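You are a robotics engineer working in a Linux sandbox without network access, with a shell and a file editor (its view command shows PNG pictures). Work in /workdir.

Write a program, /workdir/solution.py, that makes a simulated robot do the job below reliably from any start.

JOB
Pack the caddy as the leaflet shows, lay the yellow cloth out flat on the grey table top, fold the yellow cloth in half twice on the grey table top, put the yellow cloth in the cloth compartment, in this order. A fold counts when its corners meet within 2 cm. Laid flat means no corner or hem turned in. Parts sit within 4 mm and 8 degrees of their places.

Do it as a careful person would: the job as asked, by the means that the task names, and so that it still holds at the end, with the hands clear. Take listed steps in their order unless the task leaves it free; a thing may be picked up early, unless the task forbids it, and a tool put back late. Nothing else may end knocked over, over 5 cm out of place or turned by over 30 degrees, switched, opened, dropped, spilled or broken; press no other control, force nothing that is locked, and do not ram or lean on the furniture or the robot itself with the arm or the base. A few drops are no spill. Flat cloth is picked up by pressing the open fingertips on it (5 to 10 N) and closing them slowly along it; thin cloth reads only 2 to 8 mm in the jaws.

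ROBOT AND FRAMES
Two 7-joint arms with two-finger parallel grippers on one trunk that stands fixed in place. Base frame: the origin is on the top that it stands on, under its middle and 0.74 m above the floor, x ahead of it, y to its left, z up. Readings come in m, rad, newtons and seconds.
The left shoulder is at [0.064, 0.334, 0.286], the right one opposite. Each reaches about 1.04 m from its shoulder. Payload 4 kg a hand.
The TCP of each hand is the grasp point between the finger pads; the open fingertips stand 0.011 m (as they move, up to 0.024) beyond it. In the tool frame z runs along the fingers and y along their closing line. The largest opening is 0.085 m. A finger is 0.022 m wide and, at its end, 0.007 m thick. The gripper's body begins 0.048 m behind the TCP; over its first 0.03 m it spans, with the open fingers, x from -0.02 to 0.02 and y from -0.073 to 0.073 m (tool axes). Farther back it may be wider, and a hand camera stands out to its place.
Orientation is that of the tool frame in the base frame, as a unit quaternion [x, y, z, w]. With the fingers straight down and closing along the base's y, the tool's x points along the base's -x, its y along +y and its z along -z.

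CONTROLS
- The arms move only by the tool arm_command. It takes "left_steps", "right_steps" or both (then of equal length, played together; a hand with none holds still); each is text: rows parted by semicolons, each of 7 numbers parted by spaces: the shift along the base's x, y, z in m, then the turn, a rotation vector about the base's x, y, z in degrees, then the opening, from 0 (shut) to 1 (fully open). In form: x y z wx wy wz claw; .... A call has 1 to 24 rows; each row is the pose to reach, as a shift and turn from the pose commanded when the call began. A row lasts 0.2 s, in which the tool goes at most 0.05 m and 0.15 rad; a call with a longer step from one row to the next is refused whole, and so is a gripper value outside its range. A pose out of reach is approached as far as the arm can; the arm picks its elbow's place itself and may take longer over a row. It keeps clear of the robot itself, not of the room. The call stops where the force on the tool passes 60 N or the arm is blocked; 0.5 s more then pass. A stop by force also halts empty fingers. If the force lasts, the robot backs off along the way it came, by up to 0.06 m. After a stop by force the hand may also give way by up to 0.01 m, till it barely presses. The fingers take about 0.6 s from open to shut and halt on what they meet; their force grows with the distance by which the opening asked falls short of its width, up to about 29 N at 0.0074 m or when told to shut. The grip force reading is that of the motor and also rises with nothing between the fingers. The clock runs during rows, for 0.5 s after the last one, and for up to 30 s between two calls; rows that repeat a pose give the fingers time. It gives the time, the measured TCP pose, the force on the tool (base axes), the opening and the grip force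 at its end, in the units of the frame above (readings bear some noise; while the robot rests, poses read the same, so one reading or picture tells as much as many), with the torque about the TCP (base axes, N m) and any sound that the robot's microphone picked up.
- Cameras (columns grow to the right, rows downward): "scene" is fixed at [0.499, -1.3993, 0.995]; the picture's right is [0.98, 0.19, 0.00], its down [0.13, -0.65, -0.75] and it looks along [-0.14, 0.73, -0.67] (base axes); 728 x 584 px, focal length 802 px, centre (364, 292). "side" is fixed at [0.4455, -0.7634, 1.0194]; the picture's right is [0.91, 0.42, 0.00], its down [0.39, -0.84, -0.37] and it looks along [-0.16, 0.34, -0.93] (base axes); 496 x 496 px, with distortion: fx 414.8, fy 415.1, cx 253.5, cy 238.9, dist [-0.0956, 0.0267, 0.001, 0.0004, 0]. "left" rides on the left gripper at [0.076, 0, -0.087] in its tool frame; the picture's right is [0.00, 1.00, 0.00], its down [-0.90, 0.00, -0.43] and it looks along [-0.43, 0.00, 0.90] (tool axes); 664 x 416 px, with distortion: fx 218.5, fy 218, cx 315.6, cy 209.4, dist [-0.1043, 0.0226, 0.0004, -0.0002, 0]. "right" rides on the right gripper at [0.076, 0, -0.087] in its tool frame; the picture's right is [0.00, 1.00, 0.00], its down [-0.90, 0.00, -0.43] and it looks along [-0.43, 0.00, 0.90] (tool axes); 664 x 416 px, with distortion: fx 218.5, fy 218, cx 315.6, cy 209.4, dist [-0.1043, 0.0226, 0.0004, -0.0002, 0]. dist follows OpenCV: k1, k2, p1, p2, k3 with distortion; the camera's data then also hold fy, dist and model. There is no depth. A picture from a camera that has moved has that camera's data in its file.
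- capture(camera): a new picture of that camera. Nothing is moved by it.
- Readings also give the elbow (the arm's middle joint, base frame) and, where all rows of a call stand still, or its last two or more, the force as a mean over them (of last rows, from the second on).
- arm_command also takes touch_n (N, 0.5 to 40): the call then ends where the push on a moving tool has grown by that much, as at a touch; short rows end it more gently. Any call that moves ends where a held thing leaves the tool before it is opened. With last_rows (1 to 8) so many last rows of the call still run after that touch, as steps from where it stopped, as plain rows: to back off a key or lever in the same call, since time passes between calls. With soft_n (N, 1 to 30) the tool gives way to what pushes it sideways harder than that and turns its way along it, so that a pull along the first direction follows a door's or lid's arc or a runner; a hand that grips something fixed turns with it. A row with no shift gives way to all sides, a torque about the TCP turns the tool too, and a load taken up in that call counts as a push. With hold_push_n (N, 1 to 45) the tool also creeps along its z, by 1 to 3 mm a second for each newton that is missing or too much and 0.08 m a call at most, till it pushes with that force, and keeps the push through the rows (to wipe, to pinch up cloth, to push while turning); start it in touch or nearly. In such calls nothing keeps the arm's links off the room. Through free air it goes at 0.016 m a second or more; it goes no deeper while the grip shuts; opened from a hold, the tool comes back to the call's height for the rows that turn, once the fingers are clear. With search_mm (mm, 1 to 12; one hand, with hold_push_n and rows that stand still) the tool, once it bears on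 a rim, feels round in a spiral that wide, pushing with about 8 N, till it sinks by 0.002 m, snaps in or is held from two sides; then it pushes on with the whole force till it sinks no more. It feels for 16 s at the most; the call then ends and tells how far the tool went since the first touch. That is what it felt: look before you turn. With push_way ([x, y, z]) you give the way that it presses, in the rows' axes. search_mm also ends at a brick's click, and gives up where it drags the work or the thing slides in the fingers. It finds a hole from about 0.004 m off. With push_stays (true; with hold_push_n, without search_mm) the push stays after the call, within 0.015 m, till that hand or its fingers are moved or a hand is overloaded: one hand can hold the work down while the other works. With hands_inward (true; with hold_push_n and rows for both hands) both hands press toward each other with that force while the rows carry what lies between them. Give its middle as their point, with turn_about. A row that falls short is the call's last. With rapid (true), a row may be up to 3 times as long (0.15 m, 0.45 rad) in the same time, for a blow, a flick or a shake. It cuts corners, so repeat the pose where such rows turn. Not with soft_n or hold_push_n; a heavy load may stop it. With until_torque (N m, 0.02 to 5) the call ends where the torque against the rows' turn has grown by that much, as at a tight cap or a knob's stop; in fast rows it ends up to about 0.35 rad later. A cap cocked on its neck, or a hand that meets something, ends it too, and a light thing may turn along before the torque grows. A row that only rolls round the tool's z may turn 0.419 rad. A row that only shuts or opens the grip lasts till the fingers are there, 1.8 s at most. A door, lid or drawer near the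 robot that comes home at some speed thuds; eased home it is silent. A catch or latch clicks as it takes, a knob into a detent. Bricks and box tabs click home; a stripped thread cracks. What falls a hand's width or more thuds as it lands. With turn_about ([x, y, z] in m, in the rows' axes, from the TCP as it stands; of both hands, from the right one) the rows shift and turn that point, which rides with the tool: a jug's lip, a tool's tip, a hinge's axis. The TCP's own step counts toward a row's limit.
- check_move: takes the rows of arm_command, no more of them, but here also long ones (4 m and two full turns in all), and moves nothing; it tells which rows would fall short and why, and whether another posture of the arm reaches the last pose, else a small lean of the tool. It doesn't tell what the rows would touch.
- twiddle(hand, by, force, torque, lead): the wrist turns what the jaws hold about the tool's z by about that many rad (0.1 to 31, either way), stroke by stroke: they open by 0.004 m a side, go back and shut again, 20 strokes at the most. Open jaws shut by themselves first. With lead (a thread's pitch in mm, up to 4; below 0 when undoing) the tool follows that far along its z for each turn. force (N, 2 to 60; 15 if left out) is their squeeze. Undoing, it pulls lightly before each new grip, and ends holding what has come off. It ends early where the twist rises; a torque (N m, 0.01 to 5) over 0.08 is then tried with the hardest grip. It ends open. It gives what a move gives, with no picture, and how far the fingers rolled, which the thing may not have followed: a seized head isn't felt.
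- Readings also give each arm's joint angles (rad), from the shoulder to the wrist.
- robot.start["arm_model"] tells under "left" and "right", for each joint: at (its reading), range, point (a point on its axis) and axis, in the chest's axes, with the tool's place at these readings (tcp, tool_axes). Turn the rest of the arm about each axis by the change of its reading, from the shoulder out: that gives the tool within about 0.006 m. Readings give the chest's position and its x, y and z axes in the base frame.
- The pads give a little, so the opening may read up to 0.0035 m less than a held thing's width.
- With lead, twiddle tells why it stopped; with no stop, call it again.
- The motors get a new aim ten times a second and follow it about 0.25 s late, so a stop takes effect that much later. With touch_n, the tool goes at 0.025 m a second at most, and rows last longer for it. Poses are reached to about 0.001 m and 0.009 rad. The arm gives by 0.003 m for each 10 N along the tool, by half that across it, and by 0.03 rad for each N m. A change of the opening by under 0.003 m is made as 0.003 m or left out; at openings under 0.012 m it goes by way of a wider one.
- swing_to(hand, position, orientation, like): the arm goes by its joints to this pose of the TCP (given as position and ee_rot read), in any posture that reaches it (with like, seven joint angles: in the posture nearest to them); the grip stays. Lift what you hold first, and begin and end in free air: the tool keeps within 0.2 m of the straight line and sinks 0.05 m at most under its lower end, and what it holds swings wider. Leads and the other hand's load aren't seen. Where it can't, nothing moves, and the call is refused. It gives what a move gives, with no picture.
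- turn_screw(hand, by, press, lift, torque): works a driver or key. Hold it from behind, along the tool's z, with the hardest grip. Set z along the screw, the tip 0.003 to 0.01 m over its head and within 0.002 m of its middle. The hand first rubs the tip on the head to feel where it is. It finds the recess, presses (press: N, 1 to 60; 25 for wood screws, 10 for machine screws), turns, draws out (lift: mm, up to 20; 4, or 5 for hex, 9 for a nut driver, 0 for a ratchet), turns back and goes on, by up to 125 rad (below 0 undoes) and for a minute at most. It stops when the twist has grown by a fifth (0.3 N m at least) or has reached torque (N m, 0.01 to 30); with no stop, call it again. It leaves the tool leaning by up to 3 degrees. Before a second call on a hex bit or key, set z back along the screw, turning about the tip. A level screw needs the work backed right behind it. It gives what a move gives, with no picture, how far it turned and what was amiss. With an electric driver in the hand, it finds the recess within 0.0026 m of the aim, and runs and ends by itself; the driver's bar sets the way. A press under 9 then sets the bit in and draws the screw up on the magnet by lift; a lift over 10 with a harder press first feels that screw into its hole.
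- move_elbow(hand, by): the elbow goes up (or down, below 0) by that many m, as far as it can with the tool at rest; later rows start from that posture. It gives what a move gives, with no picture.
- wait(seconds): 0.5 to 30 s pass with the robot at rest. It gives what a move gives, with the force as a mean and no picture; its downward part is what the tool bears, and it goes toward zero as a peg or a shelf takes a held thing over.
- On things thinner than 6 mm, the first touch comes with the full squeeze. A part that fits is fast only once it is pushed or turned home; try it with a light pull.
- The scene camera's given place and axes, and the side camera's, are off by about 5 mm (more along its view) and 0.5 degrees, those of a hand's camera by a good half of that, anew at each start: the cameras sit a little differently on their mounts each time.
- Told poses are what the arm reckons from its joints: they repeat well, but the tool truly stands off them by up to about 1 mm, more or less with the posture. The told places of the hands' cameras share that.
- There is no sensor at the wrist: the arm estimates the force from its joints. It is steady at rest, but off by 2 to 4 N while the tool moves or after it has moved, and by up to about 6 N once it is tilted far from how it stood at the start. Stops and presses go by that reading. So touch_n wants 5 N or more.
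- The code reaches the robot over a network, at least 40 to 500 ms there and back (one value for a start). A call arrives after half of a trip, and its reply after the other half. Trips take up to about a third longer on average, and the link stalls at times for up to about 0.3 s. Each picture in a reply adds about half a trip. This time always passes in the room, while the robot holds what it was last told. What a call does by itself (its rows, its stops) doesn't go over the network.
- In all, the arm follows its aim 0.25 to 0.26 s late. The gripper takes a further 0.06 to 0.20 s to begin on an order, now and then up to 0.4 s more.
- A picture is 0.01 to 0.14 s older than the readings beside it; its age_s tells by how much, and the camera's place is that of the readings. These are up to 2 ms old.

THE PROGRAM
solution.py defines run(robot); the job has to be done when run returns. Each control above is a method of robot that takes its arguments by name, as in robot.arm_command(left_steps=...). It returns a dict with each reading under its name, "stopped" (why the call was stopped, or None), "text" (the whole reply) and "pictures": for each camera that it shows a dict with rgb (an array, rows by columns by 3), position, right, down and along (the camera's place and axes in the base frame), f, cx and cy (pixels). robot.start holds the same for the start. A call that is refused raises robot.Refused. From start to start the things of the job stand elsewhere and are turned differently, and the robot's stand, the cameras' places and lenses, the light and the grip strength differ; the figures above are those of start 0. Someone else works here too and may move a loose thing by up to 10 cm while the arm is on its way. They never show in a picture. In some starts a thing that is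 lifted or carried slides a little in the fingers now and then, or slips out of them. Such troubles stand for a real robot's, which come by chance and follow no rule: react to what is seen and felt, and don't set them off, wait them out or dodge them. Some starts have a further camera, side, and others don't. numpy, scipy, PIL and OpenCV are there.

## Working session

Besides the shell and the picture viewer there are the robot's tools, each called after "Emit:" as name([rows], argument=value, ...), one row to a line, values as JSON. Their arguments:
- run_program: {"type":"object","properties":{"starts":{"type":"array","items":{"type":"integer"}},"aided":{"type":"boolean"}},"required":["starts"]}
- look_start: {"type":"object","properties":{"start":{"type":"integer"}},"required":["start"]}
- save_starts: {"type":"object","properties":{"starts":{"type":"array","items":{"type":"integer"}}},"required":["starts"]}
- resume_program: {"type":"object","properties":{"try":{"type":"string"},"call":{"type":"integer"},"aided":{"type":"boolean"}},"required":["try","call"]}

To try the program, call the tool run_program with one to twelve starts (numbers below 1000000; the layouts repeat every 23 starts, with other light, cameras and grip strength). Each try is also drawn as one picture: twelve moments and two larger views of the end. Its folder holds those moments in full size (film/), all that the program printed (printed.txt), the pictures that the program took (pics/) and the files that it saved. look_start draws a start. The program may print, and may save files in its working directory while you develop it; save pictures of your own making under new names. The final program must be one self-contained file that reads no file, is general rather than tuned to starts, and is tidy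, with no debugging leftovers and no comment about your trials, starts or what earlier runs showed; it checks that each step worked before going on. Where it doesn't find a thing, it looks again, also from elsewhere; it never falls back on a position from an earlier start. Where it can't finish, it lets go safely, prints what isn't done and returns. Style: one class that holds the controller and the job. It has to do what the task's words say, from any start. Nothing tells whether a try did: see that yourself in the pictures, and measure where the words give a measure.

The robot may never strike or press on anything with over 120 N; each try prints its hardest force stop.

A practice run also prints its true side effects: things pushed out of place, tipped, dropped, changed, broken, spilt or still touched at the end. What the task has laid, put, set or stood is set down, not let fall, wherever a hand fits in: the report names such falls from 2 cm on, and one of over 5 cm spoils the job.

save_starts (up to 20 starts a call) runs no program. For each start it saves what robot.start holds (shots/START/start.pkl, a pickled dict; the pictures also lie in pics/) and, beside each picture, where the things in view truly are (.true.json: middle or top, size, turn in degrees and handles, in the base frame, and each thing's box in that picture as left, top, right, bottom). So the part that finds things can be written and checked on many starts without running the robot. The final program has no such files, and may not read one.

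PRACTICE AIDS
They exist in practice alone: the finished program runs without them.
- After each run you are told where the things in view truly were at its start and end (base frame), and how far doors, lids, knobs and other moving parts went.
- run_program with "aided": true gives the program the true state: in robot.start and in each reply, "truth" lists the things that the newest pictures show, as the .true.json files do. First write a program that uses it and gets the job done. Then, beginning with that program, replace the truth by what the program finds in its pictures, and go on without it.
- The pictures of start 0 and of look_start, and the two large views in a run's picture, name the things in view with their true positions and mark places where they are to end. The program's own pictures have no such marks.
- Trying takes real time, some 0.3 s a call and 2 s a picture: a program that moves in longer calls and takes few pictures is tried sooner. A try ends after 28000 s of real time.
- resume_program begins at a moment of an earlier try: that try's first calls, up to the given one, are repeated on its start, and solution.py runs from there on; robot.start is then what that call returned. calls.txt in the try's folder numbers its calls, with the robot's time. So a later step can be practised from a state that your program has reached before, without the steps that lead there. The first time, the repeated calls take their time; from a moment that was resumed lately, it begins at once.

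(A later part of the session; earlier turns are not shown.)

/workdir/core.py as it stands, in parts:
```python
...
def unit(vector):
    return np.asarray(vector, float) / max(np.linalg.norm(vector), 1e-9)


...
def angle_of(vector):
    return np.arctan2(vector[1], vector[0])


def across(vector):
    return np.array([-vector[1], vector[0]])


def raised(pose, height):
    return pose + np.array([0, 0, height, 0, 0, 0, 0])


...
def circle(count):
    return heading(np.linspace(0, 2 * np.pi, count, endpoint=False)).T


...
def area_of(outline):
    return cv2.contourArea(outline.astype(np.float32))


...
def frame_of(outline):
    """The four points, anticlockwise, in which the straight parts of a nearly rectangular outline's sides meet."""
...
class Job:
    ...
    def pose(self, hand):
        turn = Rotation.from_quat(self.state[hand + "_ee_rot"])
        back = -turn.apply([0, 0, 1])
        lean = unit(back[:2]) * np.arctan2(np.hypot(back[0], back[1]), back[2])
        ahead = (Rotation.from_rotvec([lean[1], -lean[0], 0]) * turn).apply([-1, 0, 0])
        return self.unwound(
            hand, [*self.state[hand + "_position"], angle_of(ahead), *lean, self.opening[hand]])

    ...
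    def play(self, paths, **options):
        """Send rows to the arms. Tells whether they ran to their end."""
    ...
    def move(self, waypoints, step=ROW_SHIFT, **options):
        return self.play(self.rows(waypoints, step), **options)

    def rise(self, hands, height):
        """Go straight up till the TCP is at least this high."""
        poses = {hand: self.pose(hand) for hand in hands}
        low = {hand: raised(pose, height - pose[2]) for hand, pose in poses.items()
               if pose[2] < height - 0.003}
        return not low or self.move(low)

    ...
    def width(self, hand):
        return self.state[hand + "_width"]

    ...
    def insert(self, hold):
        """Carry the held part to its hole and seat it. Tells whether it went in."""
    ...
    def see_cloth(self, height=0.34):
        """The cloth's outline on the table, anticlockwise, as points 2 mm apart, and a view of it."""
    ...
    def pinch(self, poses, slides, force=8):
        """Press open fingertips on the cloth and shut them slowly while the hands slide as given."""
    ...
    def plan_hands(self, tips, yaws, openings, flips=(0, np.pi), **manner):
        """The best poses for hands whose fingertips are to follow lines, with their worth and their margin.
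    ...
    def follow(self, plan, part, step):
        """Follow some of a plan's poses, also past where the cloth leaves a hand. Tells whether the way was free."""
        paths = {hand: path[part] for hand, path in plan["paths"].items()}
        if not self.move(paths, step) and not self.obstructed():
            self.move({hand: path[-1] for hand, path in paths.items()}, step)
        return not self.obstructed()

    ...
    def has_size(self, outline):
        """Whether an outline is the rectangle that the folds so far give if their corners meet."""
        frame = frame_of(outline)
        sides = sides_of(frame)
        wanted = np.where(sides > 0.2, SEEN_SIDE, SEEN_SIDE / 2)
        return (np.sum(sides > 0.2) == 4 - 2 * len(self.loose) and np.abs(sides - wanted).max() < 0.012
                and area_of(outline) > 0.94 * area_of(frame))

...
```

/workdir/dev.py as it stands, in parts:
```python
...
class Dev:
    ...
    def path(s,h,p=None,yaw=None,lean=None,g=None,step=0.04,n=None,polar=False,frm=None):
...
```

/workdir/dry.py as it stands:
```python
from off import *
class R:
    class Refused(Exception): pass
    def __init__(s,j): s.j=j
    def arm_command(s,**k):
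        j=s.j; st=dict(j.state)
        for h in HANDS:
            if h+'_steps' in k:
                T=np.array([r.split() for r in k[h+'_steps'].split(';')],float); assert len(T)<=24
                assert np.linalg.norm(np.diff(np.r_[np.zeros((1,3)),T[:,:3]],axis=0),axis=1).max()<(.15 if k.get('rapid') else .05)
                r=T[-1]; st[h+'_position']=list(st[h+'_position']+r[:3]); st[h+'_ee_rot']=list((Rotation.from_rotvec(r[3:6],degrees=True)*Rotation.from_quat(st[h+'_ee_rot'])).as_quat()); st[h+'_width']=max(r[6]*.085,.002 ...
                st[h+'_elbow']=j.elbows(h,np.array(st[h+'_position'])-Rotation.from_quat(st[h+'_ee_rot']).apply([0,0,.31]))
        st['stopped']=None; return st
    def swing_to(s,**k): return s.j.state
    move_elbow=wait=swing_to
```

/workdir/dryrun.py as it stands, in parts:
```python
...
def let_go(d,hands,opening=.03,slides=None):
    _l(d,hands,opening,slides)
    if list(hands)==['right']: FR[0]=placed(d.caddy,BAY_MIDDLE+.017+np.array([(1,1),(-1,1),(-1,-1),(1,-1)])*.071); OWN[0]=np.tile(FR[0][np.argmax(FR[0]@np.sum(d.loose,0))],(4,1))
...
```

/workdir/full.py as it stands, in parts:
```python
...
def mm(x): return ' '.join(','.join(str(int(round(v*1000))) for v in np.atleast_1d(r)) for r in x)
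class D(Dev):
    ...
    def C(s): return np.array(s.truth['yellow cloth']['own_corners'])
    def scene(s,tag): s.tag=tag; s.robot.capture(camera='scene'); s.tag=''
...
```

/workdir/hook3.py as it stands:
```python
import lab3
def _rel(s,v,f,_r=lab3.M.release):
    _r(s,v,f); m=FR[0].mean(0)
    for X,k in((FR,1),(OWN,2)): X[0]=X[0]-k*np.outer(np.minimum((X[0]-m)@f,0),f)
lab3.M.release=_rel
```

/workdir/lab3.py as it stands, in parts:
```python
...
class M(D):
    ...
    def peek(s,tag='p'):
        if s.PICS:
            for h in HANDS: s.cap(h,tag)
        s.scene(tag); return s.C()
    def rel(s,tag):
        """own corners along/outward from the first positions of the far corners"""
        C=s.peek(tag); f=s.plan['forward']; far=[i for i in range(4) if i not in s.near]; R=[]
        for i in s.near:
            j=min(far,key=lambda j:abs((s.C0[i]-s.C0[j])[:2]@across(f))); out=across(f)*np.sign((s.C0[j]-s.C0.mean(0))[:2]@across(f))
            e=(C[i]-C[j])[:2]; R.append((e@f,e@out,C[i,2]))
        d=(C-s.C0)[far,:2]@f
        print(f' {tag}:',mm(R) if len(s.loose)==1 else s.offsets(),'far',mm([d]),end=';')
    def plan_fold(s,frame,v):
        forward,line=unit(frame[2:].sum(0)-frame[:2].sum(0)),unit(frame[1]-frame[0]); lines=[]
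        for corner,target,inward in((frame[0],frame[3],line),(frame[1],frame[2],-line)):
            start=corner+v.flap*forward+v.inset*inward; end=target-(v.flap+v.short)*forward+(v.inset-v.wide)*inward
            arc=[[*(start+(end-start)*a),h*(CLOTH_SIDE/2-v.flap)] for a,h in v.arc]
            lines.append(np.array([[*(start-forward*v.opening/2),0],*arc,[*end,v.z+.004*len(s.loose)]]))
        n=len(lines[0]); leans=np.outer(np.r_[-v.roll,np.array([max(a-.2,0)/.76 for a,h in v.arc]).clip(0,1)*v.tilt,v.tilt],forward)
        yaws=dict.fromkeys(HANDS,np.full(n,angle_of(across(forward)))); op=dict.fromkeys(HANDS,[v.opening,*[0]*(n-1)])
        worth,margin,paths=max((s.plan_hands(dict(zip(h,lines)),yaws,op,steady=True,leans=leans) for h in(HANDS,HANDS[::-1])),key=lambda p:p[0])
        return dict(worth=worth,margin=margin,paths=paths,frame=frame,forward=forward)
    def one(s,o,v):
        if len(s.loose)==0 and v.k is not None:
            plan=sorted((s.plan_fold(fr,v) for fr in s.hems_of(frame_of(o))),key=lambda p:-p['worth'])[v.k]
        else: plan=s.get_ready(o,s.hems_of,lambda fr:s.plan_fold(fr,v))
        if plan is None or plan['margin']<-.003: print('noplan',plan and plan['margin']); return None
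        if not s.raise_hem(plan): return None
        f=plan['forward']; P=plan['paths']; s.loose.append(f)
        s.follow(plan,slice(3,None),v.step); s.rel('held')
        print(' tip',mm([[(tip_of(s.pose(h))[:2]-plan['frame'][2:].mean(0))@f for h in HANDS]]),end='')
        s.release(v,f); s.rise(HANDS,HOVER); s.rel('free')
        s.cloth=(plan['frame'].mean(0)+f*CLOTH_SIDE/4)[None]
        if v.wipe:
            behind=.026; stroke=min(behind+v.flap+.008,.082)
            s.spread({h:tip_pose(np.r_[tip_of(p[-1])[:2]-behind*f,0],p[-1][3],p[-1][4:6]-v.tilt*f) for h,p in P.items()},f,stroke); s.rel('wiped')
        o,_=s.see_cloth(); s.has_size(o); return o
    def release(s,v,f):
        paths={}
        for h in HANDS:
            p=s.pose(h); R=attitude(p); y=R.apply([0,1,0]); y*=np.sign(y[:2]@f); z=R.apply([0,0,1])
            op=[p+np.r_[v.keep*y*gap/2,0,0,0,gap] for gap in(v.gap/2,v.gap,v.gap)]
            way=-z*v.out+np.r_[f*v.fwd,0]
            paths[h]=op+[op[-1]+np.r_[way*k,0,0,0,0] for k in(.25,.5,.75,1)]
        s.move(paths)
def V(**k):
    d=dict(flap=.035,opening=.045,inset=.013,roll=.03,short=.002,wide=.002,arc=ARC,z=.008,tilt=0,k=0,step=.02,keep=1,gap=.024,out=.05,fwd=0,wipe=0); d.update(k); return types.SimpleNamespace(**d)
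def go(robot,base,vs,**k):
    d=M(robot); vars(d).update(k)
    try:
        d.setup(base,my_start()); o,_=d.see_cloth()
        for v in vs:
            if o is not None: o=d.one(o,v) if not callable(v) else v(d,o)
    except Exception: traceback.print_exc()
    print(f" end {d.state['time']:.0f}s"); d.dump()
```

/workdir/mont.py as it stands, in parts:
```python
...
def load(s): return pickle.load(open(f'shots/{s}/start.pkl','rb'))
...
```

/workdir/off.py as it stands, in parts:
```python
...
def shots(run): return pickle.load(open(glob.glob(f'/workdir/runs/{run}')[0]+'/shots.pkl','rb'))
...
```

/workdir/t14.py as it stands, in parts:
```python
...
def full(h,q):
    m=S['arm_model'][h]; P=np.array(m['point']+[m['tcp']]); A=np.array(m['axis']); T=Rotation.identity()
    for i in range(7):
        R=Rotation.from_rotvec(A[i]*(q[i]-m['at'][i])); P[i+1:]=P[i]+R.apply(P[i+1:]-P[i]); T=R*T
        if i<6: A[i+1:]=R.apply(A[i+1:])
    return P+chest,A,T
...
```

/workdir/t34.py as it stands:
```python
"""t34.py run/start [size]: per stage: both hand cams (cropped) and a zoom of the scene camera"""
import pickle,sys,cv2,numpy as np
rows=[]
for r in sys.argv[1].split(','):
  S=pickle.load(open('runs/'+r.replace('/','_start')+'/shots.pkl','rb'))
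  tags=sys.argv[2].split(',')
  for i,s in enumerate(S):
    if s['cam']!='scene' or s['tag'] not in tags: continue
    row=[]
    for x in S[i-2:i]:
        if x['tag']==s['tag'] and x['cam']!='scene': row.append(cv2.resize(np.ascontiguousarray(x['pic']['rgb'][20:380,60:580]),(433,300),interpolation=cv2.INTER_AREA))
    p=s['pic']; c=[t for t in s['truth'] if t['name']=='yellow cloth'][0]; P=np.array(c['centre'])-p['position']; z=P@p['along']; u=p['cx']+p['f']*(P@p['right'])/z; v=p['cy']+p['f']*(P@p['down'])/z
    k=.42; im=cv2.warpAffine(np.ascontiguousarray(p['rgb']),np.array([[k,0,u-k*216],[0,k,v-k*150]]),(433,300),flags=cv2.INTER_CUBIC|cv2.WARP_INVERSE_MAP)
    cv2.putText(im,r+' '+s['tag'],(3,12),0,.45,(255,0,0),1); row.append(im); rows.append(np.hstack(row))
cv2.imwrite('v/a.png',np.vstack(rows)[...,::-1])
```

```bash
cd /workdir && python3 - <<'E'
p='lab3.py'; t=open(p).read()
t=t.replace("""    def plan_fold(s,frame,v):
""","""    def plan_along(s,frame,v):
        forward,line=unit(frame[2:].sum(0)-frame[:2].sum(0)),unit(frame[1]-frame[0]); lines=[]
        for corner,target,inward in((frame[0],frame[3],line),(frame[1],frame[2],-line)):
            start=corner+v.flap*forward+(v.inset+v.opening)*inward; end=target-v.short*forward+(v.inset+v.opening-v.wide)*inward
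            arc=[[*(start+(end-start)*a),h*(CLOTH_SIDE/2-v.low)] for a,h in v.arc]
            lines.append(np.array([[*(start-inward*v.opening/2),0],*arc,[*end,v.z+.004*len(s.loose)]]))
        n=len(lines[0]); leans=np.outer(np.r_[0,np.array([max(a-.2,0)/.76 for a,h in v.arc]).clip(0,1)*v.tilt,v.tilt],forward)
        yaws=dict.fromkeys(HANDS,np.full(n,angle_of(forward))); op=dict.fromkeys(HANDS,[v.opening,*[0]*(n-1)])
        worth,margin,paths=max((s.plan_hands(dict(zip(h,lines)),yaws,op,steady=True,leans=leans) for h in(HANDS,HANDS[::-1])),key=lambda p:p[0])
        return dict(worth=worth,margin=margin,paths=paths,frame=frame,forward=forward,v=v)
    def raise_hem(s,plan):
        if 'v' not in plan: return D.raise_hem(s,plan)
        s.plan=plan; C=s.C(); s.near=[i for i in range(4) if (C[i,:2]-plan['frame'].mean(0))@plan['forward']<0]; s.C0=C; P=plan['paths']
        print(f"f{len(s.loose)+1} m{plan['margin']*1000:.0f} p",*[f"{p[0][4:6]@plan['forward']:.1f}" for p in P.values()],end='')
        l=unit(P['right'][0][:2]-P['left'][0][:2]); l=across(plan['forward'])*np.sign(l@across(plan['forward'])); s.inward={'left':l,'right':-l}
        ok=s.pinch({h:p[0] for h,p in P.items()},{h:s.inward[h]*plan['v'].opening/2 for h in HANDS})
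        s.follow(plan,slice(1,3),.02); C=s.peek('low'); print(' w',mm([[s.width(h)*10 for h in HANDS]]),'z',mm([C[s.near,2]]),end='')
        return ok
    def plan_fold(s,frame,v):
        if v.along: return s.plan_along(frame,v)
""")
t=t.replace("""        paths={}
        for h in HANDS:
            p=s.pose(h); R""","""        paths={}
        if v.along:
            if v.press: return s.let_go(HANDS,v.gap,{h:-s.inward[h]*v.gap/2 for h in HANDS})
            return s.move({h:[s.pose(h)+np.r_[-s.inward[h]*k*v.gap/2,0,0,0,0,k*v.gap] for k in(.3,.6,1,1)] for h in HANDS})
        for h in HANDS:
            p=s.pose(h); R""")
t=t.replace("d=dict(flap=.035,","d=dict(along=0,press=1,low=.01,flap=.035,")
t=t.replace("def go(robot","def H(**k): return V(**{**dict(along=1,flap=.003,inset=.005,opening=.034,short=.003,wide=.002,z=.005,gap=.04),**k})\ndef go(robot")
open(p,'w').write(t)
E
cat > solution.py <<'E'
import sys; sys.path.insert(0,'/workdir')
from lab3 import *
def run(robot): go(robot,'063_start47',[H()],PICS=True)
E
HOOK=/workdir/hook3.py python3 dryrun.py 47 -10 .25 .02
```

```text
f1 m24 p 0.1 -0.1 w 20,20 z 50,50 held: -281,0,50 -281,0,50 far 0,0; tip 1,-7 free: 0,0,50 0,0,50 far 0,0; | S1 281,140,281,141 1.00 ok end 0s
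```

Emit:
resume_program(try="063_start47", call=91, aided=true)

```text
start 47: the program ran to its end; ended at 261 s after 26 calls; force stops 0; side effects: none; picture: runs/065_start47/film.png
truly, at the start (base frame, m): optics caddy middle [0.478, -0.413, 0.014], turned -44.0 degrees; air blower middle [0.458, -0.642, 0.049], turned -95.0 degrees; lens cleaner bottle middle [0.391, -0.681, 0.044], turned -72.0 degrees; swab tube middle [0.394, -0.546, 0.04], turned 126.0 degrees; lens brush middle [0.202, -0.426, 0.037], turned -111.0 degrees; magnifying loupe middle [0.222, -0.365, 0.022], turned 23.0 degrees; blue cover glass pot middle [0.315, -0.522, 0.018], turned 127.0 degrees; orange cover glass pot middle [0.558, -0.744, 0.018], turned -14.0 degrees; yellow cloth middle [0.204, -0.168, 0.019], its own corners [[0.109, -0.147, 0.001], [0.204, -0.171, 0.001], [0.333, -0.166, 0.001], [0.2, -0.229, 0.001]], 21% lying open; grey table top top [0.354, -0.212, 0.0], turned -45.0 degrees; cloth compartment top [0.433, -0.37, 0.006], turned -44.0 degrees; leaflet middle [0.634, -0.201, 0.133], turned -47.0 degrees
truly, at the end (base frame, m): optics caddy middle [0.478, -0.413, 0.014], turned -44.0 degrees; air blower middle [0.458, -0.642, 0.049], turned -95.0 degrees; lens cleaner bottle middle [0.391, -0.681, 0.044], turned -72.0 degrees; swab tube middle [0.394, -0.546, 0.04], turned 126.0 degrees; lens brush middle [0.202, -0.426, 0.037], turned -111.0 degrees; magnifying loupe middle [0.222, -0.365, 0.022], turned 23.0 degrees; blue cover glass pot middle [0.315, -0.522, 0.018], turned 127.0 degrees; orange cover glass pot middle [0.558, -0.744, 0.018], turned -14.0 degrees; yellow cloth middle [0.272, 0.12, 0.003], its own corners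 [[0.134, 0.159, 0.002], [0.138, 0.176, 0.001], [0.422, 0.13, 0.001], [0.392, 0.128, 0.004]], 47% lying open; grey table top top [0.354, -0.212, 0.0], turned -45.0 degrees; cloth compartment top [0.433, -0.37, 0.006], turned -44.0 degrees
f1 m23 p 0.1 -0.1 w 20,16 z 71,79 held: -8,-25,3 -7,-37,5 far 1,-2; tip 4,-9 free: -17,1,2 -8,-29,4 far -1,0; | S1 290,134,287,126 0.99 BAD end 260s
```

```bash
cd /workdir; python3 t34.py 065/47 low,held,free
```

```text
(no output)
```

View /workdir/v/a.png

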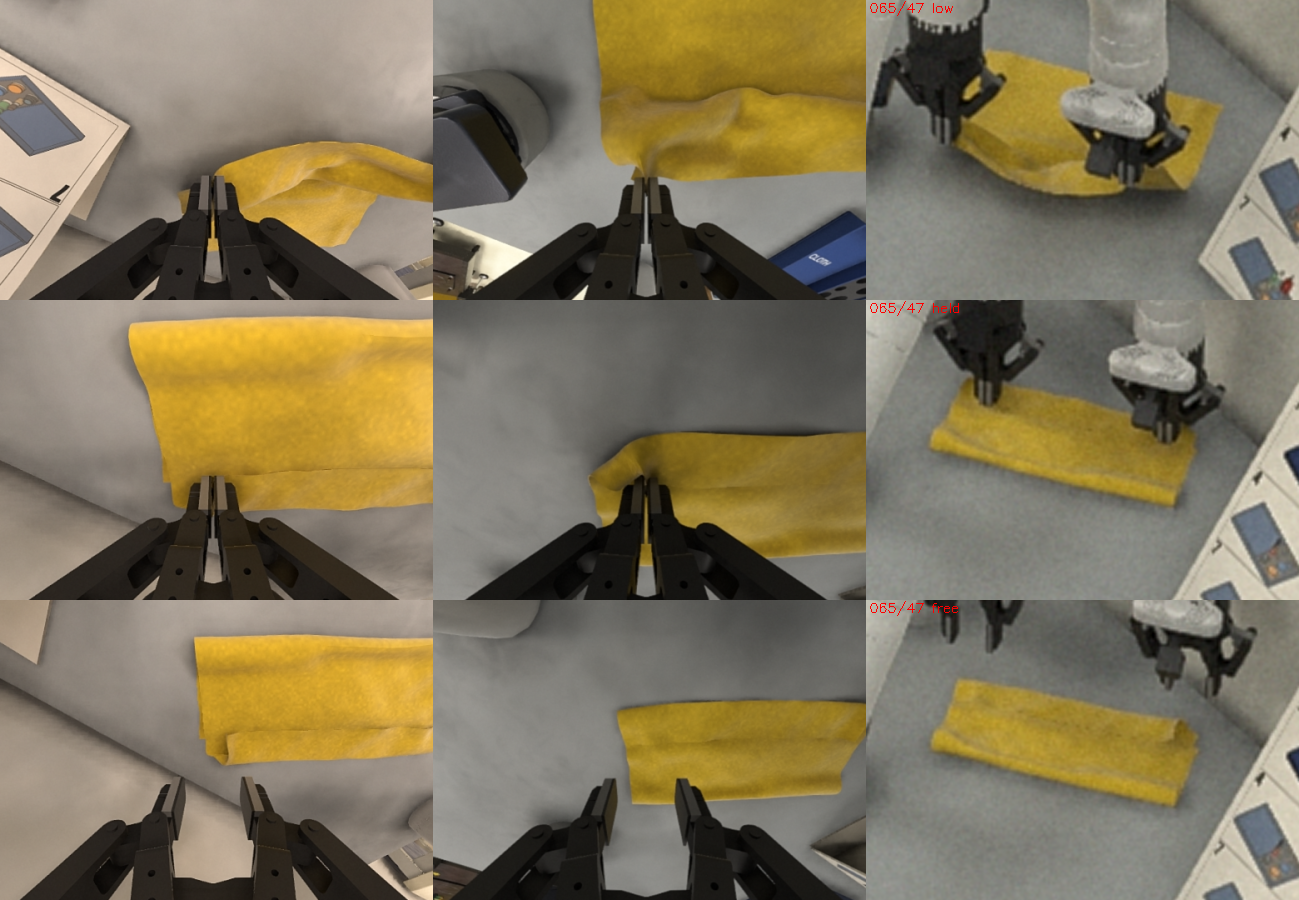

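```bash
cd /workdir && cat t32.py; python3 t32.py 062 2>&1 | cut -c1-200 | head -40
```

```text
import sys,pickle,glob,numpy as np
from core import *
def mm(x): return ','.join('%3d'%round(v*1000) for v in x)
def C(s): 
    c=[t for t in s['truth'] if t['name']=='yellow cloth']; return np.array(c[0]['own_corners']) if c else None
def tip(s,h):
    R=Rotation.from_quat(s['read'][h+'_ee_rot']); return np.array(s['read'][h+'_position'])+R.apply([0,0,.024])
for dd in sorted(glob.glob('runs/'+sys.argv[1]+'_*')):
    S=pickle.load(open(dd+'/shots.pkl','rb'))
    for i,s in enumerate(S):
        if s['tag']!='w1a' or s['cam']!='left': continue
        lo=S[i-1]; pre=[t for t in S[:i] if t['tag'].startswith('S')][-1]
        C0,C1,C2=C(pre),C(lo),C(s); near=np.argsort(-C1[:,2])[:2]; far=np.argsort(-C1[:,2])[2:]
        f=unit((C0[far].mean(0)-C0[near].mean(0))[:2])
        for h in HANDS:
            t=tip(lo,h); n=min(near,key=lambda k:np.linalg.norm(C1[k]-t)); j=min(far,key=lambda k:np.linalg.norm(C0[k]-C0[n]))
            o=across(f)*np.sign((C0[n]-C0.mean(0))[:2]@across(f)); L=lambda e:mm([e[:2]@f,e[:2]@o,e[2]])
            print(dd[10:],'V',int(dd[14:])%3,h[0],'len %3.0f'%(np.linalg.norm(C0[n]-C0[j])*1000),'z0 %2.0f'%(C0[n,2]*1000),'w%2.0f'%(lo['read'][h+'_width']*1e4),'corner-tip',L(C1[n]-t),'far moved',L(C1[j]-C0[j])[:7],'|',L(C2[j]-C0[j])[:7],'top-far0',L(C2[n]-C0[j]))
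tart26 V 2 l len 279 z0  2 w17 corner-tip -15, 10, -6 far moved  -3,  4 |   1,  4 top-far0  -2, -1, 17
tart26 V 2 r len 275 z0  1 w20 corner-tip -14, 11, -5 far moved   1, -1 |   3, -2 top-far0   1, -5,  5
tart27 V 0 l len 282 z0  1 w20 corner-tip   0,  7,  0 far moved  -4,  3 |  -4,  6 top-far0  -1, -1,  9
tart27 V 0 r len 275 z0  1 w20 corner-tip  -1,  9, -1 far moved   0, -3 |   0,  5 top-far0 -15, -1,  3
tart27 V 0 l len 280 z0  5 w20 corner-tip  -1,  3, 14 far moved  -9,  0 | -10,  4 top-far0  -4,  2,  2
tart27 V 0 r len 281 z0  5 w15 corner-tip   0,  7, 11 far moved   0, -1 |  19, -6 top-far0  -6, -6, -2
tart28 V 1 l len 268 z0  2 w16 corner-tip   0,  0,  8 far moved  -3,  2 |  12, -1 top-far0  15,-11,-10
tart28 V 1 r len 278 z0  4 w20 corner-tip   0, -8, 13 far moved  -2, -1 |  -8,  2 top-far0  -5, -9, -1
tart30 V 0 l len 277 z0  1 w18 corner-tip  -2, -3,-10 far moved   0,  1 |   7, -1 top-far0  21,-14, -5
tart30 V 0 r len 279 z0 12 w18 corner-tip  -1,-10, 14 far moved  -2,  1 |  -3,  9 top-far0   7,  5,  0
tart31 V 1 l len 273 z0  1 w20 corner-tip -10, 13,-11 far moved   1,  0 |  13, -1 top-far0  10, -2,  3
tart31 V 1 r len 280 z0  1 w93 corner-tip  -3, 12,  2 far moved  -3,  3 |  -6, 11 top-far0  -3,  7, -2
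tart32 V 2 l len 274 z0  1 w20 corner-tip  -8, 13,-13 far moved   0,  0 |   2, -1 top-far0   4, -5,  2
tart32 V 2 r len 273 z0  1 w25 corner-tip   0, 15,  0 far moved  -3,  1 |  -5,  8 top-far0   7,  1,  5
tart34 V 1 l len 279 z0 11 w22 corner-tip   0, -5, 10 far moved -11,  6 |  -7,  8 top-far0  11, -7,  0
tart34 V 1 r len 261 z0  1 w14 corner-tip  -1,  8,  0 far moved   3, -3 |   2, -5 top-far0  -8,-14,  4
tart35 V 2 l len 276 z0  1 w19 corner-tip -13,  5, -7 far moved  -1, -1 |  -3,  4 top-far0  -4,  1,  3
tart35 V 2 r len 285 z0  1 w16 corner-tip  -9, 10,-13 far moved  -5,  3 |  -1,  3 top-far0  -7, -3, 14
tart36 V 0 l len 279 z0  1 w15 corner-tip  -1,  4, 12 far moved  -1,  3 |  -2,  2 top-far0 -18,  4,  1
tart36 V 0 r len 280 z0  1 w15 corner-tip   0,  9, 17 far moved  -4,  3 |  -4,  5 top-far0  -8,  3,  0
tart36 V 0 l len 266 z0  1 w15 corner-tip   0,  7,  0 far moved   1,  0 |  23,  1 top-far0  17,  5, 10
tart36 V 0 r len 261 z0  5 w15 corner-tip   0, -6, 23 far moved   0,  0 |   2,  4 top-far0  -2,  7, -5
tart37 V 1 l len 280 z0  2 w15 corner-tip   0, -5, -4 far moved  -1,  3 |  10,  0 top-far0  -1,-12,  5
tart37 V 1 r len 281 z0  4 w24 corner-tip  -1,  3,  0 far moved  -2,  2 |  -2,  8 top-far0 -19,  0,  9
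```

```bash
cd /workdir && cat > t35.py <<'E'
import pickle,glob,sys,numpy as np
from core import *
for d in sorted(glob.glob('runs/063_*')):
    S=pickle.load(open(d+'/shots.pkl','rb'))
    def C(s): return np.array([t for t in s['truth'] if t['name']=='yellow cloth'][0]['own_corners'])
    for i,s in enumerate(S):
        if s['tag']=='w1a' and S[i-1]['tag']=='p':
            j=max(k for k in range(i) if 'outline' in S[k]); lo=max(k for k in range(i) if S[k]['tag']=='low')
            C0,Cl,Cp,Cw=C(S[j]),C(S[lo]),C(S[i-1]),C(s)
            mv=np.linalg.norm((Cw-C0)[:,:2],axis=1); near=np.argsort(-mv)[:2]; far=np.argsort(-mv)[2:]
            f=unit(C0[far,:2].mean(0)-C0[near,:2].mean(0)); out=''
            if area_of(S[j]['outline'])<.07: continue
            for a in near:
                b=min(far,key=lambda b:abs((C0[a]-C0[b])[:2]@across(f))); o=across(f)*np.sign((C0[b]-C0.mean(0))[:2]@across(f))
                r=lambda X,k:f"{(X[k]-C0[b])[:2]@f*1000:4.0f},{(X[k]-C0[b])[:2]@o*1000:3.0f}"
                fr=frame_of(S[j]['outline']); q=fr[np.linalg.norm(fr-C0[b,:2],axis=1).argmin()]
                out+=f" | fr {(q-C0[b,:2])@f*1000:3.0f} far low{r(Cl,b)} arc{r(Cp,b)} wipe{r(Cw,b)}  top{r(Cw,a)},{Cw[a,2]*1000:2.0f}"
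            print(d[-2:],out)
E
python3 t35.py
```

```text
38  | fr  -1 far low  -6,  5 arc  -4,  5 wipe  -2,  2  top  -3,  2,13 | fr  -1 far low   1,  0 arc   1,  0 wipe  -2,  1  top  -4, -4, 9
39  | fr   2 far low  -0,  3 arc   2,  3 wipe  26, -3  top  25, -2, 9 | fr   1 far low  -5, 10 arc  -6, 13 wipe  -6, 19  top -20,  1,18
41  | fr   4 far low  -5,  3 arc   6,  0 wipe   6,  4  top  10, -4,15 | fr   3 far low   4, -2 arc  14, -5 wipe  28, -2  top  32, -6, 1
42  | fr  14 far low   0,  0 arc   3, -2 wipe  22, -7  top  41,  1, 6 | fr   0 far low  -3,  2 arc   1,  2 wipe  -4,  7  top  -3,  3, 5
43  | fr   3 far low   2, -1 arc   3, -1 wipe   5, -1  top  -0,-12, 2 | fr   6 far low  -1,  1 arc   3, -0 wipe   2, -1  top   0, -8,12
44  | fr   1 far low  -5,  5 arc  -1,  3 wipe  -3,  6  top  24, -8, 8 | fr   3 far low  -2, -5 arc  -3, -5 wipe  -4, -5  top   8, -1, 1
44  | fr  -3 far low  -8,  5 arc  -6,  6 wipe  23, -5  top  30,-15, 7 | fr  -7 far low  -2, -1 arc  -1,  2 wipe  -3,  6  top -26, 10, 9
45  | fr  -1 far low  -3,  8 arc  -3,  9 wipe  -6, 11  top  -4,  2, 4 | fr  -2 far low   2,  1 arc  20, -8 wipe  22, -8  top  -8,-14,19
45  | fr   1 far low -10,  7 arc  -7,  6 wipe  -8,  6  top  13, -4, 4 | fr  -0 far low  -0, -3 arc  -0, -3 wipe  -2,  2  top -18, -1,16
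45  | fr   4 far low  -4,  0 arc  -7,  1 wipe  -4, -1  top   8, -4, 1 | fr   8 far low  -1, -1 arc  -2,  1 wipe   0,  0  top   7, -1,15
46  | fr   5 far low   0,  0 arc  -6,  3 wipe  -8,  4  top  -1, -2, 1 | fr   4 far low   0,  0 arc   4, -1 wipe   2, -1  top -12,-10,14
47  | fr  -2 far low  -8,  3 arc -10,  2 wipe -11,  3  top  -5,-17,14 | fr  -1 far low   0, -2 arc  10, -5 wipe  11, -4  top   5, -6, 2
47  | fr  -1 far low   1,  0 arc   2, -1 wipe   3, -2  top  -0,-11, 2 | fr  -3 far low  -5, -2 arc   7, -3 wipe   4,  1  top -23, -7,16
47  | fr  -2 far low  -1,  2 arc  -0,  2 wipe  24,  1  top  22,  3, 1 | fr  -3 far low  -5,  3 arc  -7,  5 wipe  -7,  9  top -16, -5,18
48  | fr  -1 far low  -5, -3 arc -10, -3 wipe   3, -5  top  27, -9, 4 | fr   1 far low  -6,  3 arc  -9,  3 wipe   2,  1  top   2,-15, 3
49  | fr   0 far low  -2, -6 arc   9, -3 wipe  12,  1  top   8, -4,25 | fr   3 far low -15,  5 arc -13,  5 wipe  -5,  2  top   3,-10,15
```

```bash
cd /workdir && cat > t36.py <<'E'
"""t36.py run/start tags span: zoom on the own corners in the hand cams"""
import pickle,sys,cv2,numpy as np
T=[]; span=float(sys.argv[3]); size=int(sys.argv[4]) if len(sys.argv)>4 else 300
for r in sys.argv[1].split(','):
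  S=pickle.load(open('runs/'+r.replace('/','_start')+'/shots.pkl','rb'))
  for s in S:
    if s['cam']=='scene' or s['tag'] not in sys.argv[2].split(','): continue
    p=s['pic']; C=np.array([t for t in s['truth'] if t['name']=='yellow cloth'][0]['own_corners']); tcp=np.array(s['read'][s['cam']+'_position'])
    R=np.array([p['right'],p['down'],p['along']]); K=np.array([[p['f'],0,p['cx']],[0,p.get('fy',p['f']),p['cy']],[0,0,1]])
    o=np.argsort(np.linalg.norm(C[:,:2]-tcp[:2],axis=1)); L=(C-p['position'])@R.T
    uv=cv2.projectPoints(L,np.zeros(3),np.zeros(3),K,np.array(p['dist'],float))[0][:,0]; c=uv[o[:2]].mean(0); k=2*p['f']*span/L[o[0],2]/size
    im=cv2.warpAffine(np.ascontiguousarray(p['rgb']),np.array([[k,0,c[0]-k*size/2],[0,k,c[1]-k*size/2]]),(size,size),flags=cv2.INTER_CUBIC|cv2.WARP_INVERSE_MAP)
    for j in o: cv2.circle(im,tuple(np.int32((uv[j]-c)/k+size/2)),2,(255,0,0),-1)
    cv2.putText(im,f"{r} {s['tag']} {s['cam'][0]} z{C[o[0],2]*1000:.0f},{C[o[1],2]*1000:.0f}",(3,12),0,.42,(0,0,255),1); T.append(im)
c=min(len(T),int(sys.argv[5]) if len(sys.argv)>5 else 4)
while len(T)%c: T.append(T[0]*0)
cv2.imwrite('v/a.png',np.vstack([np.hstack(T[i:i+c]) for i in range(0,len(T),c)])[...,::-1])
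E
python3 t36.py 064/47 free,wiped .06 320
```

```text
(no output)
```

View /workdir/v/a.png

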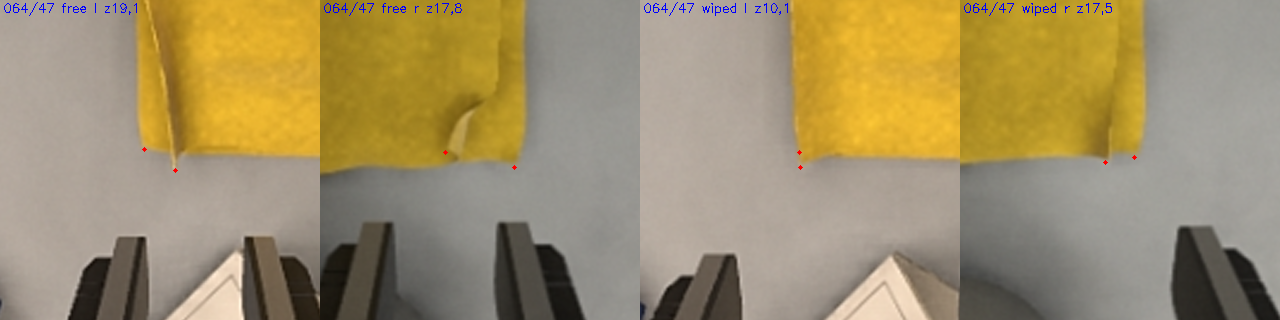

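```bash
cd /workdir && cat > solution.py <<'E'
import sys; sys.path.insert(0,'/workdir')
from lab3 import *
def run(robot): go(robot,'063_start47',[V(out=0,fwd=.05,z=.007),V(out=0,fwd=.05,z=.008,flap=.033,opening=.043,inset=.021,roll=.06)],PICS=True)
E
HOOK=/workdir/hook3.py python3 dryrun.py 47 -10 .25 .02
```

```text
f1[3]0s m12 p 0.1 0.0 w20,20 lying 0.00 z 50,50 held: -281,0,50 -281,0,50 far 0,0; tip -37,-37 free: 0,0,50 0,0,50 far 0,0; | S1 281,141,281,140 1.00 ok >-67
f2[33]0s m6 p 0.2 0.2 w20,20 lying 0.00 z 50,50 held: 0,0,50 0,0,50 -281,0,50 -281,0,50 max 281 far 0,0; tip -35,-35 free: 0,0,50 0,0,50 0,0,50 0,0,50 max 0 far 0,0; | S3 141,141,140,140 1.00 ok end 0s
```

Emit:
resume_program(try="063_start47", call=91, aided=true)

```text
start 47: the program ran to its end; ended at 335 s after 61 calls; force stops 0; side effects: none; picture: runs/066_start47/film.png
truly, at the start (base frame, m): optics caddy middle [0.478, -0.413, 0.014], turned -44.0 degrees; air blower middle [0.458, -0.642, 0.049], turned -95.0 degrees; lens cleaner bottle middle [0.391, -0.681, 0.044], turned -72.0 degrees; swab tube middle [0.394, -0.546, 0.04], turned 126.0 degrees; lens brush middle [0.202, -0.426, 0.037], turned -111.0 degrees; magnifying loupe middle [0.222, -0.365, 0.022], turned 23.0 degrees; blue cover glass pot middle [0.315, -0.522, 0.018], turned 127.0 degrees; orange cover glass pot middle [0.558, -0.744, 0.018], turned -14.0 degrees; yellow cloth middle [0.204, -0.168, 0.019], its own corners [[0.109, -0.147, 0.001], [0.204, -0.171, 0.001], [0.333, -0.166, 0.001], [0.2, -0.229, 0.001]], 21% lying open; grey table top top [0.354, -0.212, 0.0], turned -45.0 degrees; cloth compartment top [0.433, -0.37, 0.006], turned -44.0 degrees; leaflet middle [0.634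, -0.201, 0.133], turned -47.0 degrees
truly, at the end (base frame, m): optics caddy middle [0.478, -0.413, 0.014], turned -44.0 degrees; air blower middle [0.458, -0.642, 0.049], turned -95.0 degrees; lens cleaner bottle middle [0.391, -0.681, 0.044], turned -72.0 degrees; swab tube middle [0.394, -0.546, 0.04], turned 126.0 degrees; lens brush middle [0.202, -0.426, 0.037], turned -111.0 degrees; magnifying loupe middle [0.222, -0.365, 0.022], turned 23.0 degrees; blue cover glass pot middle [0.315, -0.522, 0.018], turned 127.0 degrees; orange cover glass pot middle [0.558, -0.744, 0.018], turned -14.0 degrees; yellow cloth middle [0.234, 0.02, 0.004], its own corners [[0.15, 0.054, 0.004], [0.154, 0.057, 0.007], [0.144, 0.055, 0.009], [0.157, 0.058, 0.024]], 25% lying open; grey table top top [0.354, -0.212, 0.0], turned -45.0 degrees; cloth compartment top [0.433, -0.37, 0.006], turned -44.0 degrees

f1[3]227s m9 p 0.1 0.0 w20,20 lying 0.02 z 64,64 held: -37,-8,7 -37,-2,7 far 4,-1; tip -38,-36 free: -13,-5,19 11,-3,13 far 9,-2; | S1 276,144,296,138 1.00 BAD >-67
f2[38]299s m10 p 0.2 0.2 w32,36 lying 0.00 z 71,63 held: 2,7,5 -2,-7,17 -40,6,19 -31,-6,12 max 42 far -1,0; tip -38,-32 free: -1,2,4 1,-2,7 1,8,9 1,-5,24 max 13 far -1,5; | S3 142,144,145,144 1.00 ok end 334s
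```

```bash
cd /workdir; python3 t36.py 066/47 held,free .06 320
```

```text
/workdir/t36.py:13: RuntimeWarning: invalid value encountered in cast
  for j in o: cv2.circle(im,tuple(np.int32((uv[j]-c)/k+size/2)),2,(255,0,0),-1)
```

View /workdir/v/a.png

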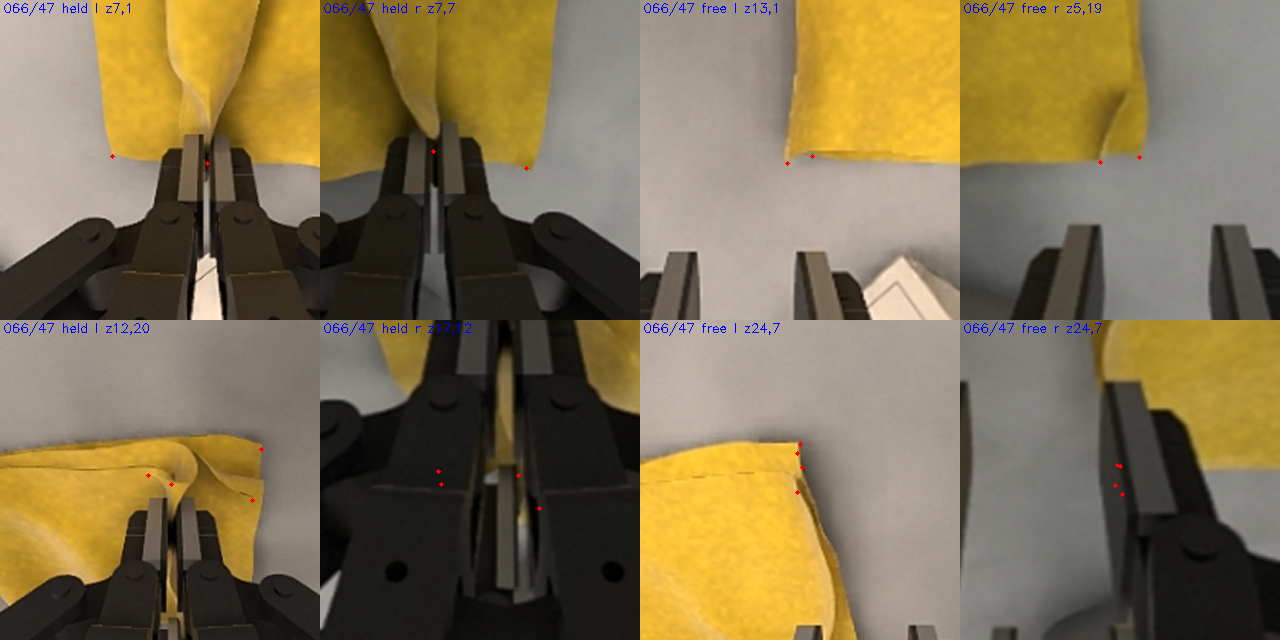

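```bash
cd /workdir && python3 - <<'E'
p='lab3.py'; t=open(p).read()
t=t.replace("""        s.follow(plan,slice(3,None),v.step); s.rel('held')
""","""        if v.trace:
            far=[i for i in range(4) if i not in s.near]
            for k in range(3,len(P['left'])):
                print(' ',mm([(s.C()-s.C0)[far,:2]@f]),end=''); s.follow(plan,slice(k,k+1),v.step); s.scene('t')
        else: s.follow(plan,slice(3,None),v.step)
        s.rel('held')
""")
t=t.replace("""s.release(v,f); s.rise(HANDS,HOVER); s.rel('free')
""","""s.release(v,f)
        if v.trace: s.rise(HANDS,.06); s.rel('swept')
        if v.pat: s.pat(v,f,P)
        s.rise(HANDS,HOVER); s.rel('free')
""")
t=t.replace("""    def release(s,v,f):
""","""    def pat(s,v,f,P):
        paths={}
        for h in HANDS:
            e=P[h][-1]; at=lambda x,z:e+np.r_[f*x,z,0,0,0,v.pgap]+np.r_[-s.inw(h,f,P)*v.pout,np.zeros(5)]
            x=v.flap-v.pat
            paths[h]=[raised(s.pose(h),max(e[2]+.025-s.pose(h)[2],0)),at(x-.035,.025),at(x-.025,.004),at(x-.012,.001),at(x,0)]
        s.move(paths); s.play({h:[s.pose(h)]*2 for h in HANDS},hold_push_n=v.pn)
    def inw(s,h,f,P): return across(f)*np.sign((P['left'][-1]+P['right'][-1]-2*P[h][-1])[:2]@across(f))
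    def release(s,v,f):
""")
t=t.replace("d=dict(along=0,","d=dict(trace=0,pat=0,pgap=.014,pn=6,pout=.004,along=0,")
open(p,'w').write(t)
E
cat > solution.py <<'E'
import sys; sys.path.insert(0,'/workdir')
from lab3 import *
def run(robot): go(robot,'063_start47',[V(out=0,fwd=.045,z=.009,pat=.016,trace=1),V(out=0,fwd=.045,z=.009,flap=.033,opening=.043,inset=.025,roll=.06,pat=.016,pout=.012,trace=1)],PICS=False)
E
HOOK=/workdir/hook3.py python3 dryrun.py 47 -10 .25 .02
```

```text
f1[3]0s m12 p 0.1 0.0 w20,20 lying 0.00 z 50,50  0,0  0,0  0,0  0,0 held: -281,0,50 -281,0,50 far 0,0; tip -37,-37 swept: 0,0,50 0,0,50 far 0,0; free: 0,0,50 0,0,50 far 0,0; | S1 281,141,281,140 1.00 ok >-67
f2[41]0s m11 p 0.3 0.2 w20,20 lying 0.00 z 50,50  0,0  0,0  0,0  0,0 held: 0,0,50 0,0,50 -281,0,50 -281,0,50 max 281 far 0,0; tip -35,-35 swept: 0,0,50 0,0,50 0,0,50 0,0,50 max 0 far 0,0; free: 0,0,50 0,0,50 0,0,50 0,0,50 max 0 far 0,0; | S3 140,140,140,140 1.00 ok end 0s
```

Emit:
resume_program(try="063_start47", call=91, aided=true)

```text
start 47: the program ran to its end; ended at 343 s after 71 calls; force stops 0; side effects: none; picture: runs/067_start47/film.png
truly, at the start (base frame, m): optics caddy middle [0.478, -0.413, 0.014], turned -44.0 degrees; air blower middle [0.458, -0.642, 0.049], turned -95.0 degrees; lens cleaner bottle middle [0.391, -0.681, 0.044], turned -72.0 degrees; swab tube middle [0.394, -0.546, 0.04], turned 126.0 degrees; lens brush middle [0.202, -0.426, 0.037], turned -111.0 degrees; magnifying loupe middle [0.222, -0.365, 0.022], turned 23.0 degrees; blue cover glass pot middle [0.315, -0.522, 0.018], turned 127.0 degrees; orange cover glass pot middle [0.558, -0.744, 0.018], turned -14.0 degrees; yellow cloth middle [0.204, -0.168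, 0.019], its own corners [[0.109, -0.147, 0.001], [0.204, -0.171, 0.001], [0.333, -0.166, 0.001], [0.2, -0.229, 0.001]], 21% lying open; grey table top top [0.354, -0.212, 0.0], turned -45.0 degrees; cloth compartment top [0.433, -0.37, 0.006], turned -44.0 degrees; leaflet middle [0.634, -0.201, 0.133], turned -47.0 degrees
truly, at the end (base frame, m): optics caddy middle [0.478, -0.413, 0.014], turned -44.0 degrees; air blower middle [0.458, -0.642, 0.049], turned -95.0 degrees; lens cleaner bottle middle [0.391, -0.681, 0.044], turned -72.0 degrees; swab tube middle [0.394, -0.546, 0.04], turned 126.0 degrees; lens brush middle [0.202, -0.426, 0.037], turned -111.0 degrees; magnifying loupe middle [0.222, -0.365, 0.022], turned 23.0 degrees; blue cover glass pot middle [0.315, -0.522, 0.018], turned 127.0 degrees; orange cover glass pot middle [0.558, -0.744, 0.018], turned -14.0 degrees; yellow cloth middle [0.196, -0.016, 0.004], its own corners [[0.109, -0.001, 0.003], [0.117, 0.007, 0.003], [0.098, 0.012, 0.01], [0.107, 0.003, 0.013]], 27% lying open; grey table top top [0.354, -0.212, 0.0], turned -45.0 degrees; cloth compartment top [0.433, -0.37, 0.006], turned -44.0 degrees

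f1[3]227s m9 p 0.1 0.0 w20,20 lying 0.03 z 65,64  1,-3  1,-3  1,-3  1,-3 held: -37,-10,10 -36,-1,9 far 3,-3; tip -38,-36 swept: -17,-3,17 -9,4,13 far 3,-3; free: -15,-1,15 -7,5,11 far 4,-3; | S1 278,141,292,140 1.00 ok >-51
f2[43]300s m3 p 0.1 0.3 w20,20 lying 0.00 z 71,68  1,1  2,2  2,2  4,4 held: 1,9,6 -1,-9,16 -40,10,20 -52,1,11 max 53 far 5,4; tip -35,-34 swept: -1,6,4 1,-6,4 14,8,13 -8,1,25 max 23 far 7,11; free: -1,5,3 1,-5,3 16,9,10 3,5,13 max 20 far 7,10; | S3 148,148,154,142 0.99 BAD end 343s
```

```bash
cd /workdir && python3 - <<'E'
p='lab3.py'; t=open(p).read()
t=t.replace("if v.trace: s.rise(HANDS,.06); s.rel('swept')","if v.pat: s.rise(HANDS,.06); s.rel('swept')")
t=t.replace("        o,_=s.see_cloth(); s.has_size(o); return o","        if v.last: return None\n        o,_=s.see_cloth(); s.has_size(o); return o")
t=t.replace("d=dict(trace=0,","d=dict(last=0,trace=0,")
t+='''def my_run():
    import re
    m=re.search(r'(\\d+)_start',os.getcwd()); return int(m.group(1)) if m and 'dry' not in os.getcwd() else int(os.environ['RUN'])
def S(**k): return V(**{**dict(out=0,fwd=k.get('flap',.035)+.01,z=.009,pat=.016,short=-.003),**k})
'''
open(p,'w').write(t)
E
cat > solution.py <<'E'
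import sys; sys.path.insert(0,'/workdir')
from lab3 import *
VS={68:[S(inset=.035,pout=.01,last=1)],69:[S(flap=.05,opening=.06,pat=.024,last=1)],70:[S(flap=.05,opening=.06,pat=.024,inset=.03,pout=.01,k=1,last=1)],71:[S(flap=.027,opening=.037,pat=.012,k=1,last=1)]}
def run(robot): go(robot,'063_start47',VS[my_run()],PICS=False)
E
for r in 68 69 70 71; do RUN=$r HOOK=/workdir/hook3.py python3 dryrun.py 47 -10 .25 .02; done
```

```text
f1[3]0s m5 p 0.0 0.0 w20,20 lying 0.00 z 50,50 held: -281,0,50 -281,0,50 far 0,0; tip -32,-32 swept: 0,0,50 0,0,50 far 0,0; free: 0,0,50 0,0,50 far 0,0; end 0s

f1[3]0s m7 p 0.0 0.0 w20,20 lying 0.00 z 50,50 held: -281,0,50 -281,0,50 far 0,0; tip -47,-47 swept: 0,0,50 0,0,50 far 0,0; free: 0,0,50 0,0,50 far 0,0; end 0s

f1[3]0s m5 p 0.1 0.0 w20,20 lying 0.00 z 50,50 held: -281,0,50 -281,0,50 far 0,0; tip -47,-47 swept: 0,0,50 0,0,50 far 0,0; free: 0,0,50 0,0,50 far 0,0; end 0s

f1[3]0s m9 p 0.3 0.0 w20,20 lying 0.00 z 50,50 held: -281,0,50 -281,0,50 far 0,0; tip -24,-24 swept: 0,0,50 0,0,50 far 0,0; free: 0,0,50 0,0,50 far 0,0; end 0s
```

Emit:
resume_program(try="063_start47", call=91, aided=true)

```text
start 47: the program ran to its end; ended at 260 s after 24 calls; force stops 0; side effects: none; picture: runs/068_start47/film.png
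truly, at the start (base frame, m): optics caddy middle [0.478, -0.413, 0.014], turned -44.0 degrees; air blower middle [0.458, -0.642, 0.049], turned -95.0 degrees; lens cleaner bottle middle [0.391, -0.681, 0.044], turned -72.0 degrees; swab tube middle [0.394, -0.546, 0.04], turned 126.0 degrees; lens brush middle [0.202, -0.426, 0.037], turned -111.0 degrees; magnifying loupe middle [0.222, -0.365, 0.022], turned 23.0 degrees; blue cover glass pot middle [0.315, -0.522, 0.018], turned 127.0 degrees; orange cover glass pot middle [0.558, -0.744, 0.018], turned -14.0 degrees; yellow cloth middle [0.204, -0.168, 0.019], its own corners [[0.109, -0.147, 0.001], [0.204, -0.171, 0.001], [0.333, -0.166, 0.001], [0.2, -0.229, 0.001]], 21% lying open; grey table top top [0.354, -0.212, 0.0], turned -45.0 degrees; cloth compartment top [0.433, -0.37, 0.006], turned -44.0 degrees; leaflet middle [0.634, -0.201, 0.133], turned -47.0 degrees
truly, at the end (base frame, m): optics caddy middle [0.478, -0.413, 0.014], turned -44.0 degrees; air blower middle [0.458, -0.642, 0.049], turned -95.0 degrees; lens cleaner bottle middle [0.391, -0.681, 0.044], turned -72.0 degrees; swab tube middle [0.394, -0.546, 0.04], turned 126.0 degrees; lens brush middle [0.202, -0.426, 0.037], turned -111.0 degrees; magnifying loupe middle [0.222, -0.365, 0.022], turned 23.0 degrees; blue cover glass pot middle [0.315, -0.522, 0.018], turned 127.0 degrees; orange cover glass pot middle [0.558, -0.744, 0.018], turned -14.0 degrees; yellow cloth middle [0.234, -0.062, 0.003], its own corners [[0.088, -0.104, 0.006], [0.082, -0.096, 0.019], [0.359, -0.155, 0.01], [0.359, -0.144, 0.001]], 50% lying open; grey table top top [0.354, -0.212, 0.0], turned -45.0 degrees; cloth compartment top [0.433, -0.37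, 0.006], turned -44.0 degrees; leaflet middle [0.634, -0.201, 0.133], turned -47.0 degrees

f1[3]227s m9 p 0.0 0.0 w20,20 lying 0.00 z 70,64 held: -40,-5,14 -29,3,8 far 2,-4; tip -32,-32 swept: -10,2,18 0,3,12 far 3,-4; free: -7,7,19 11,2,10 far 13,-2; end 259s
```

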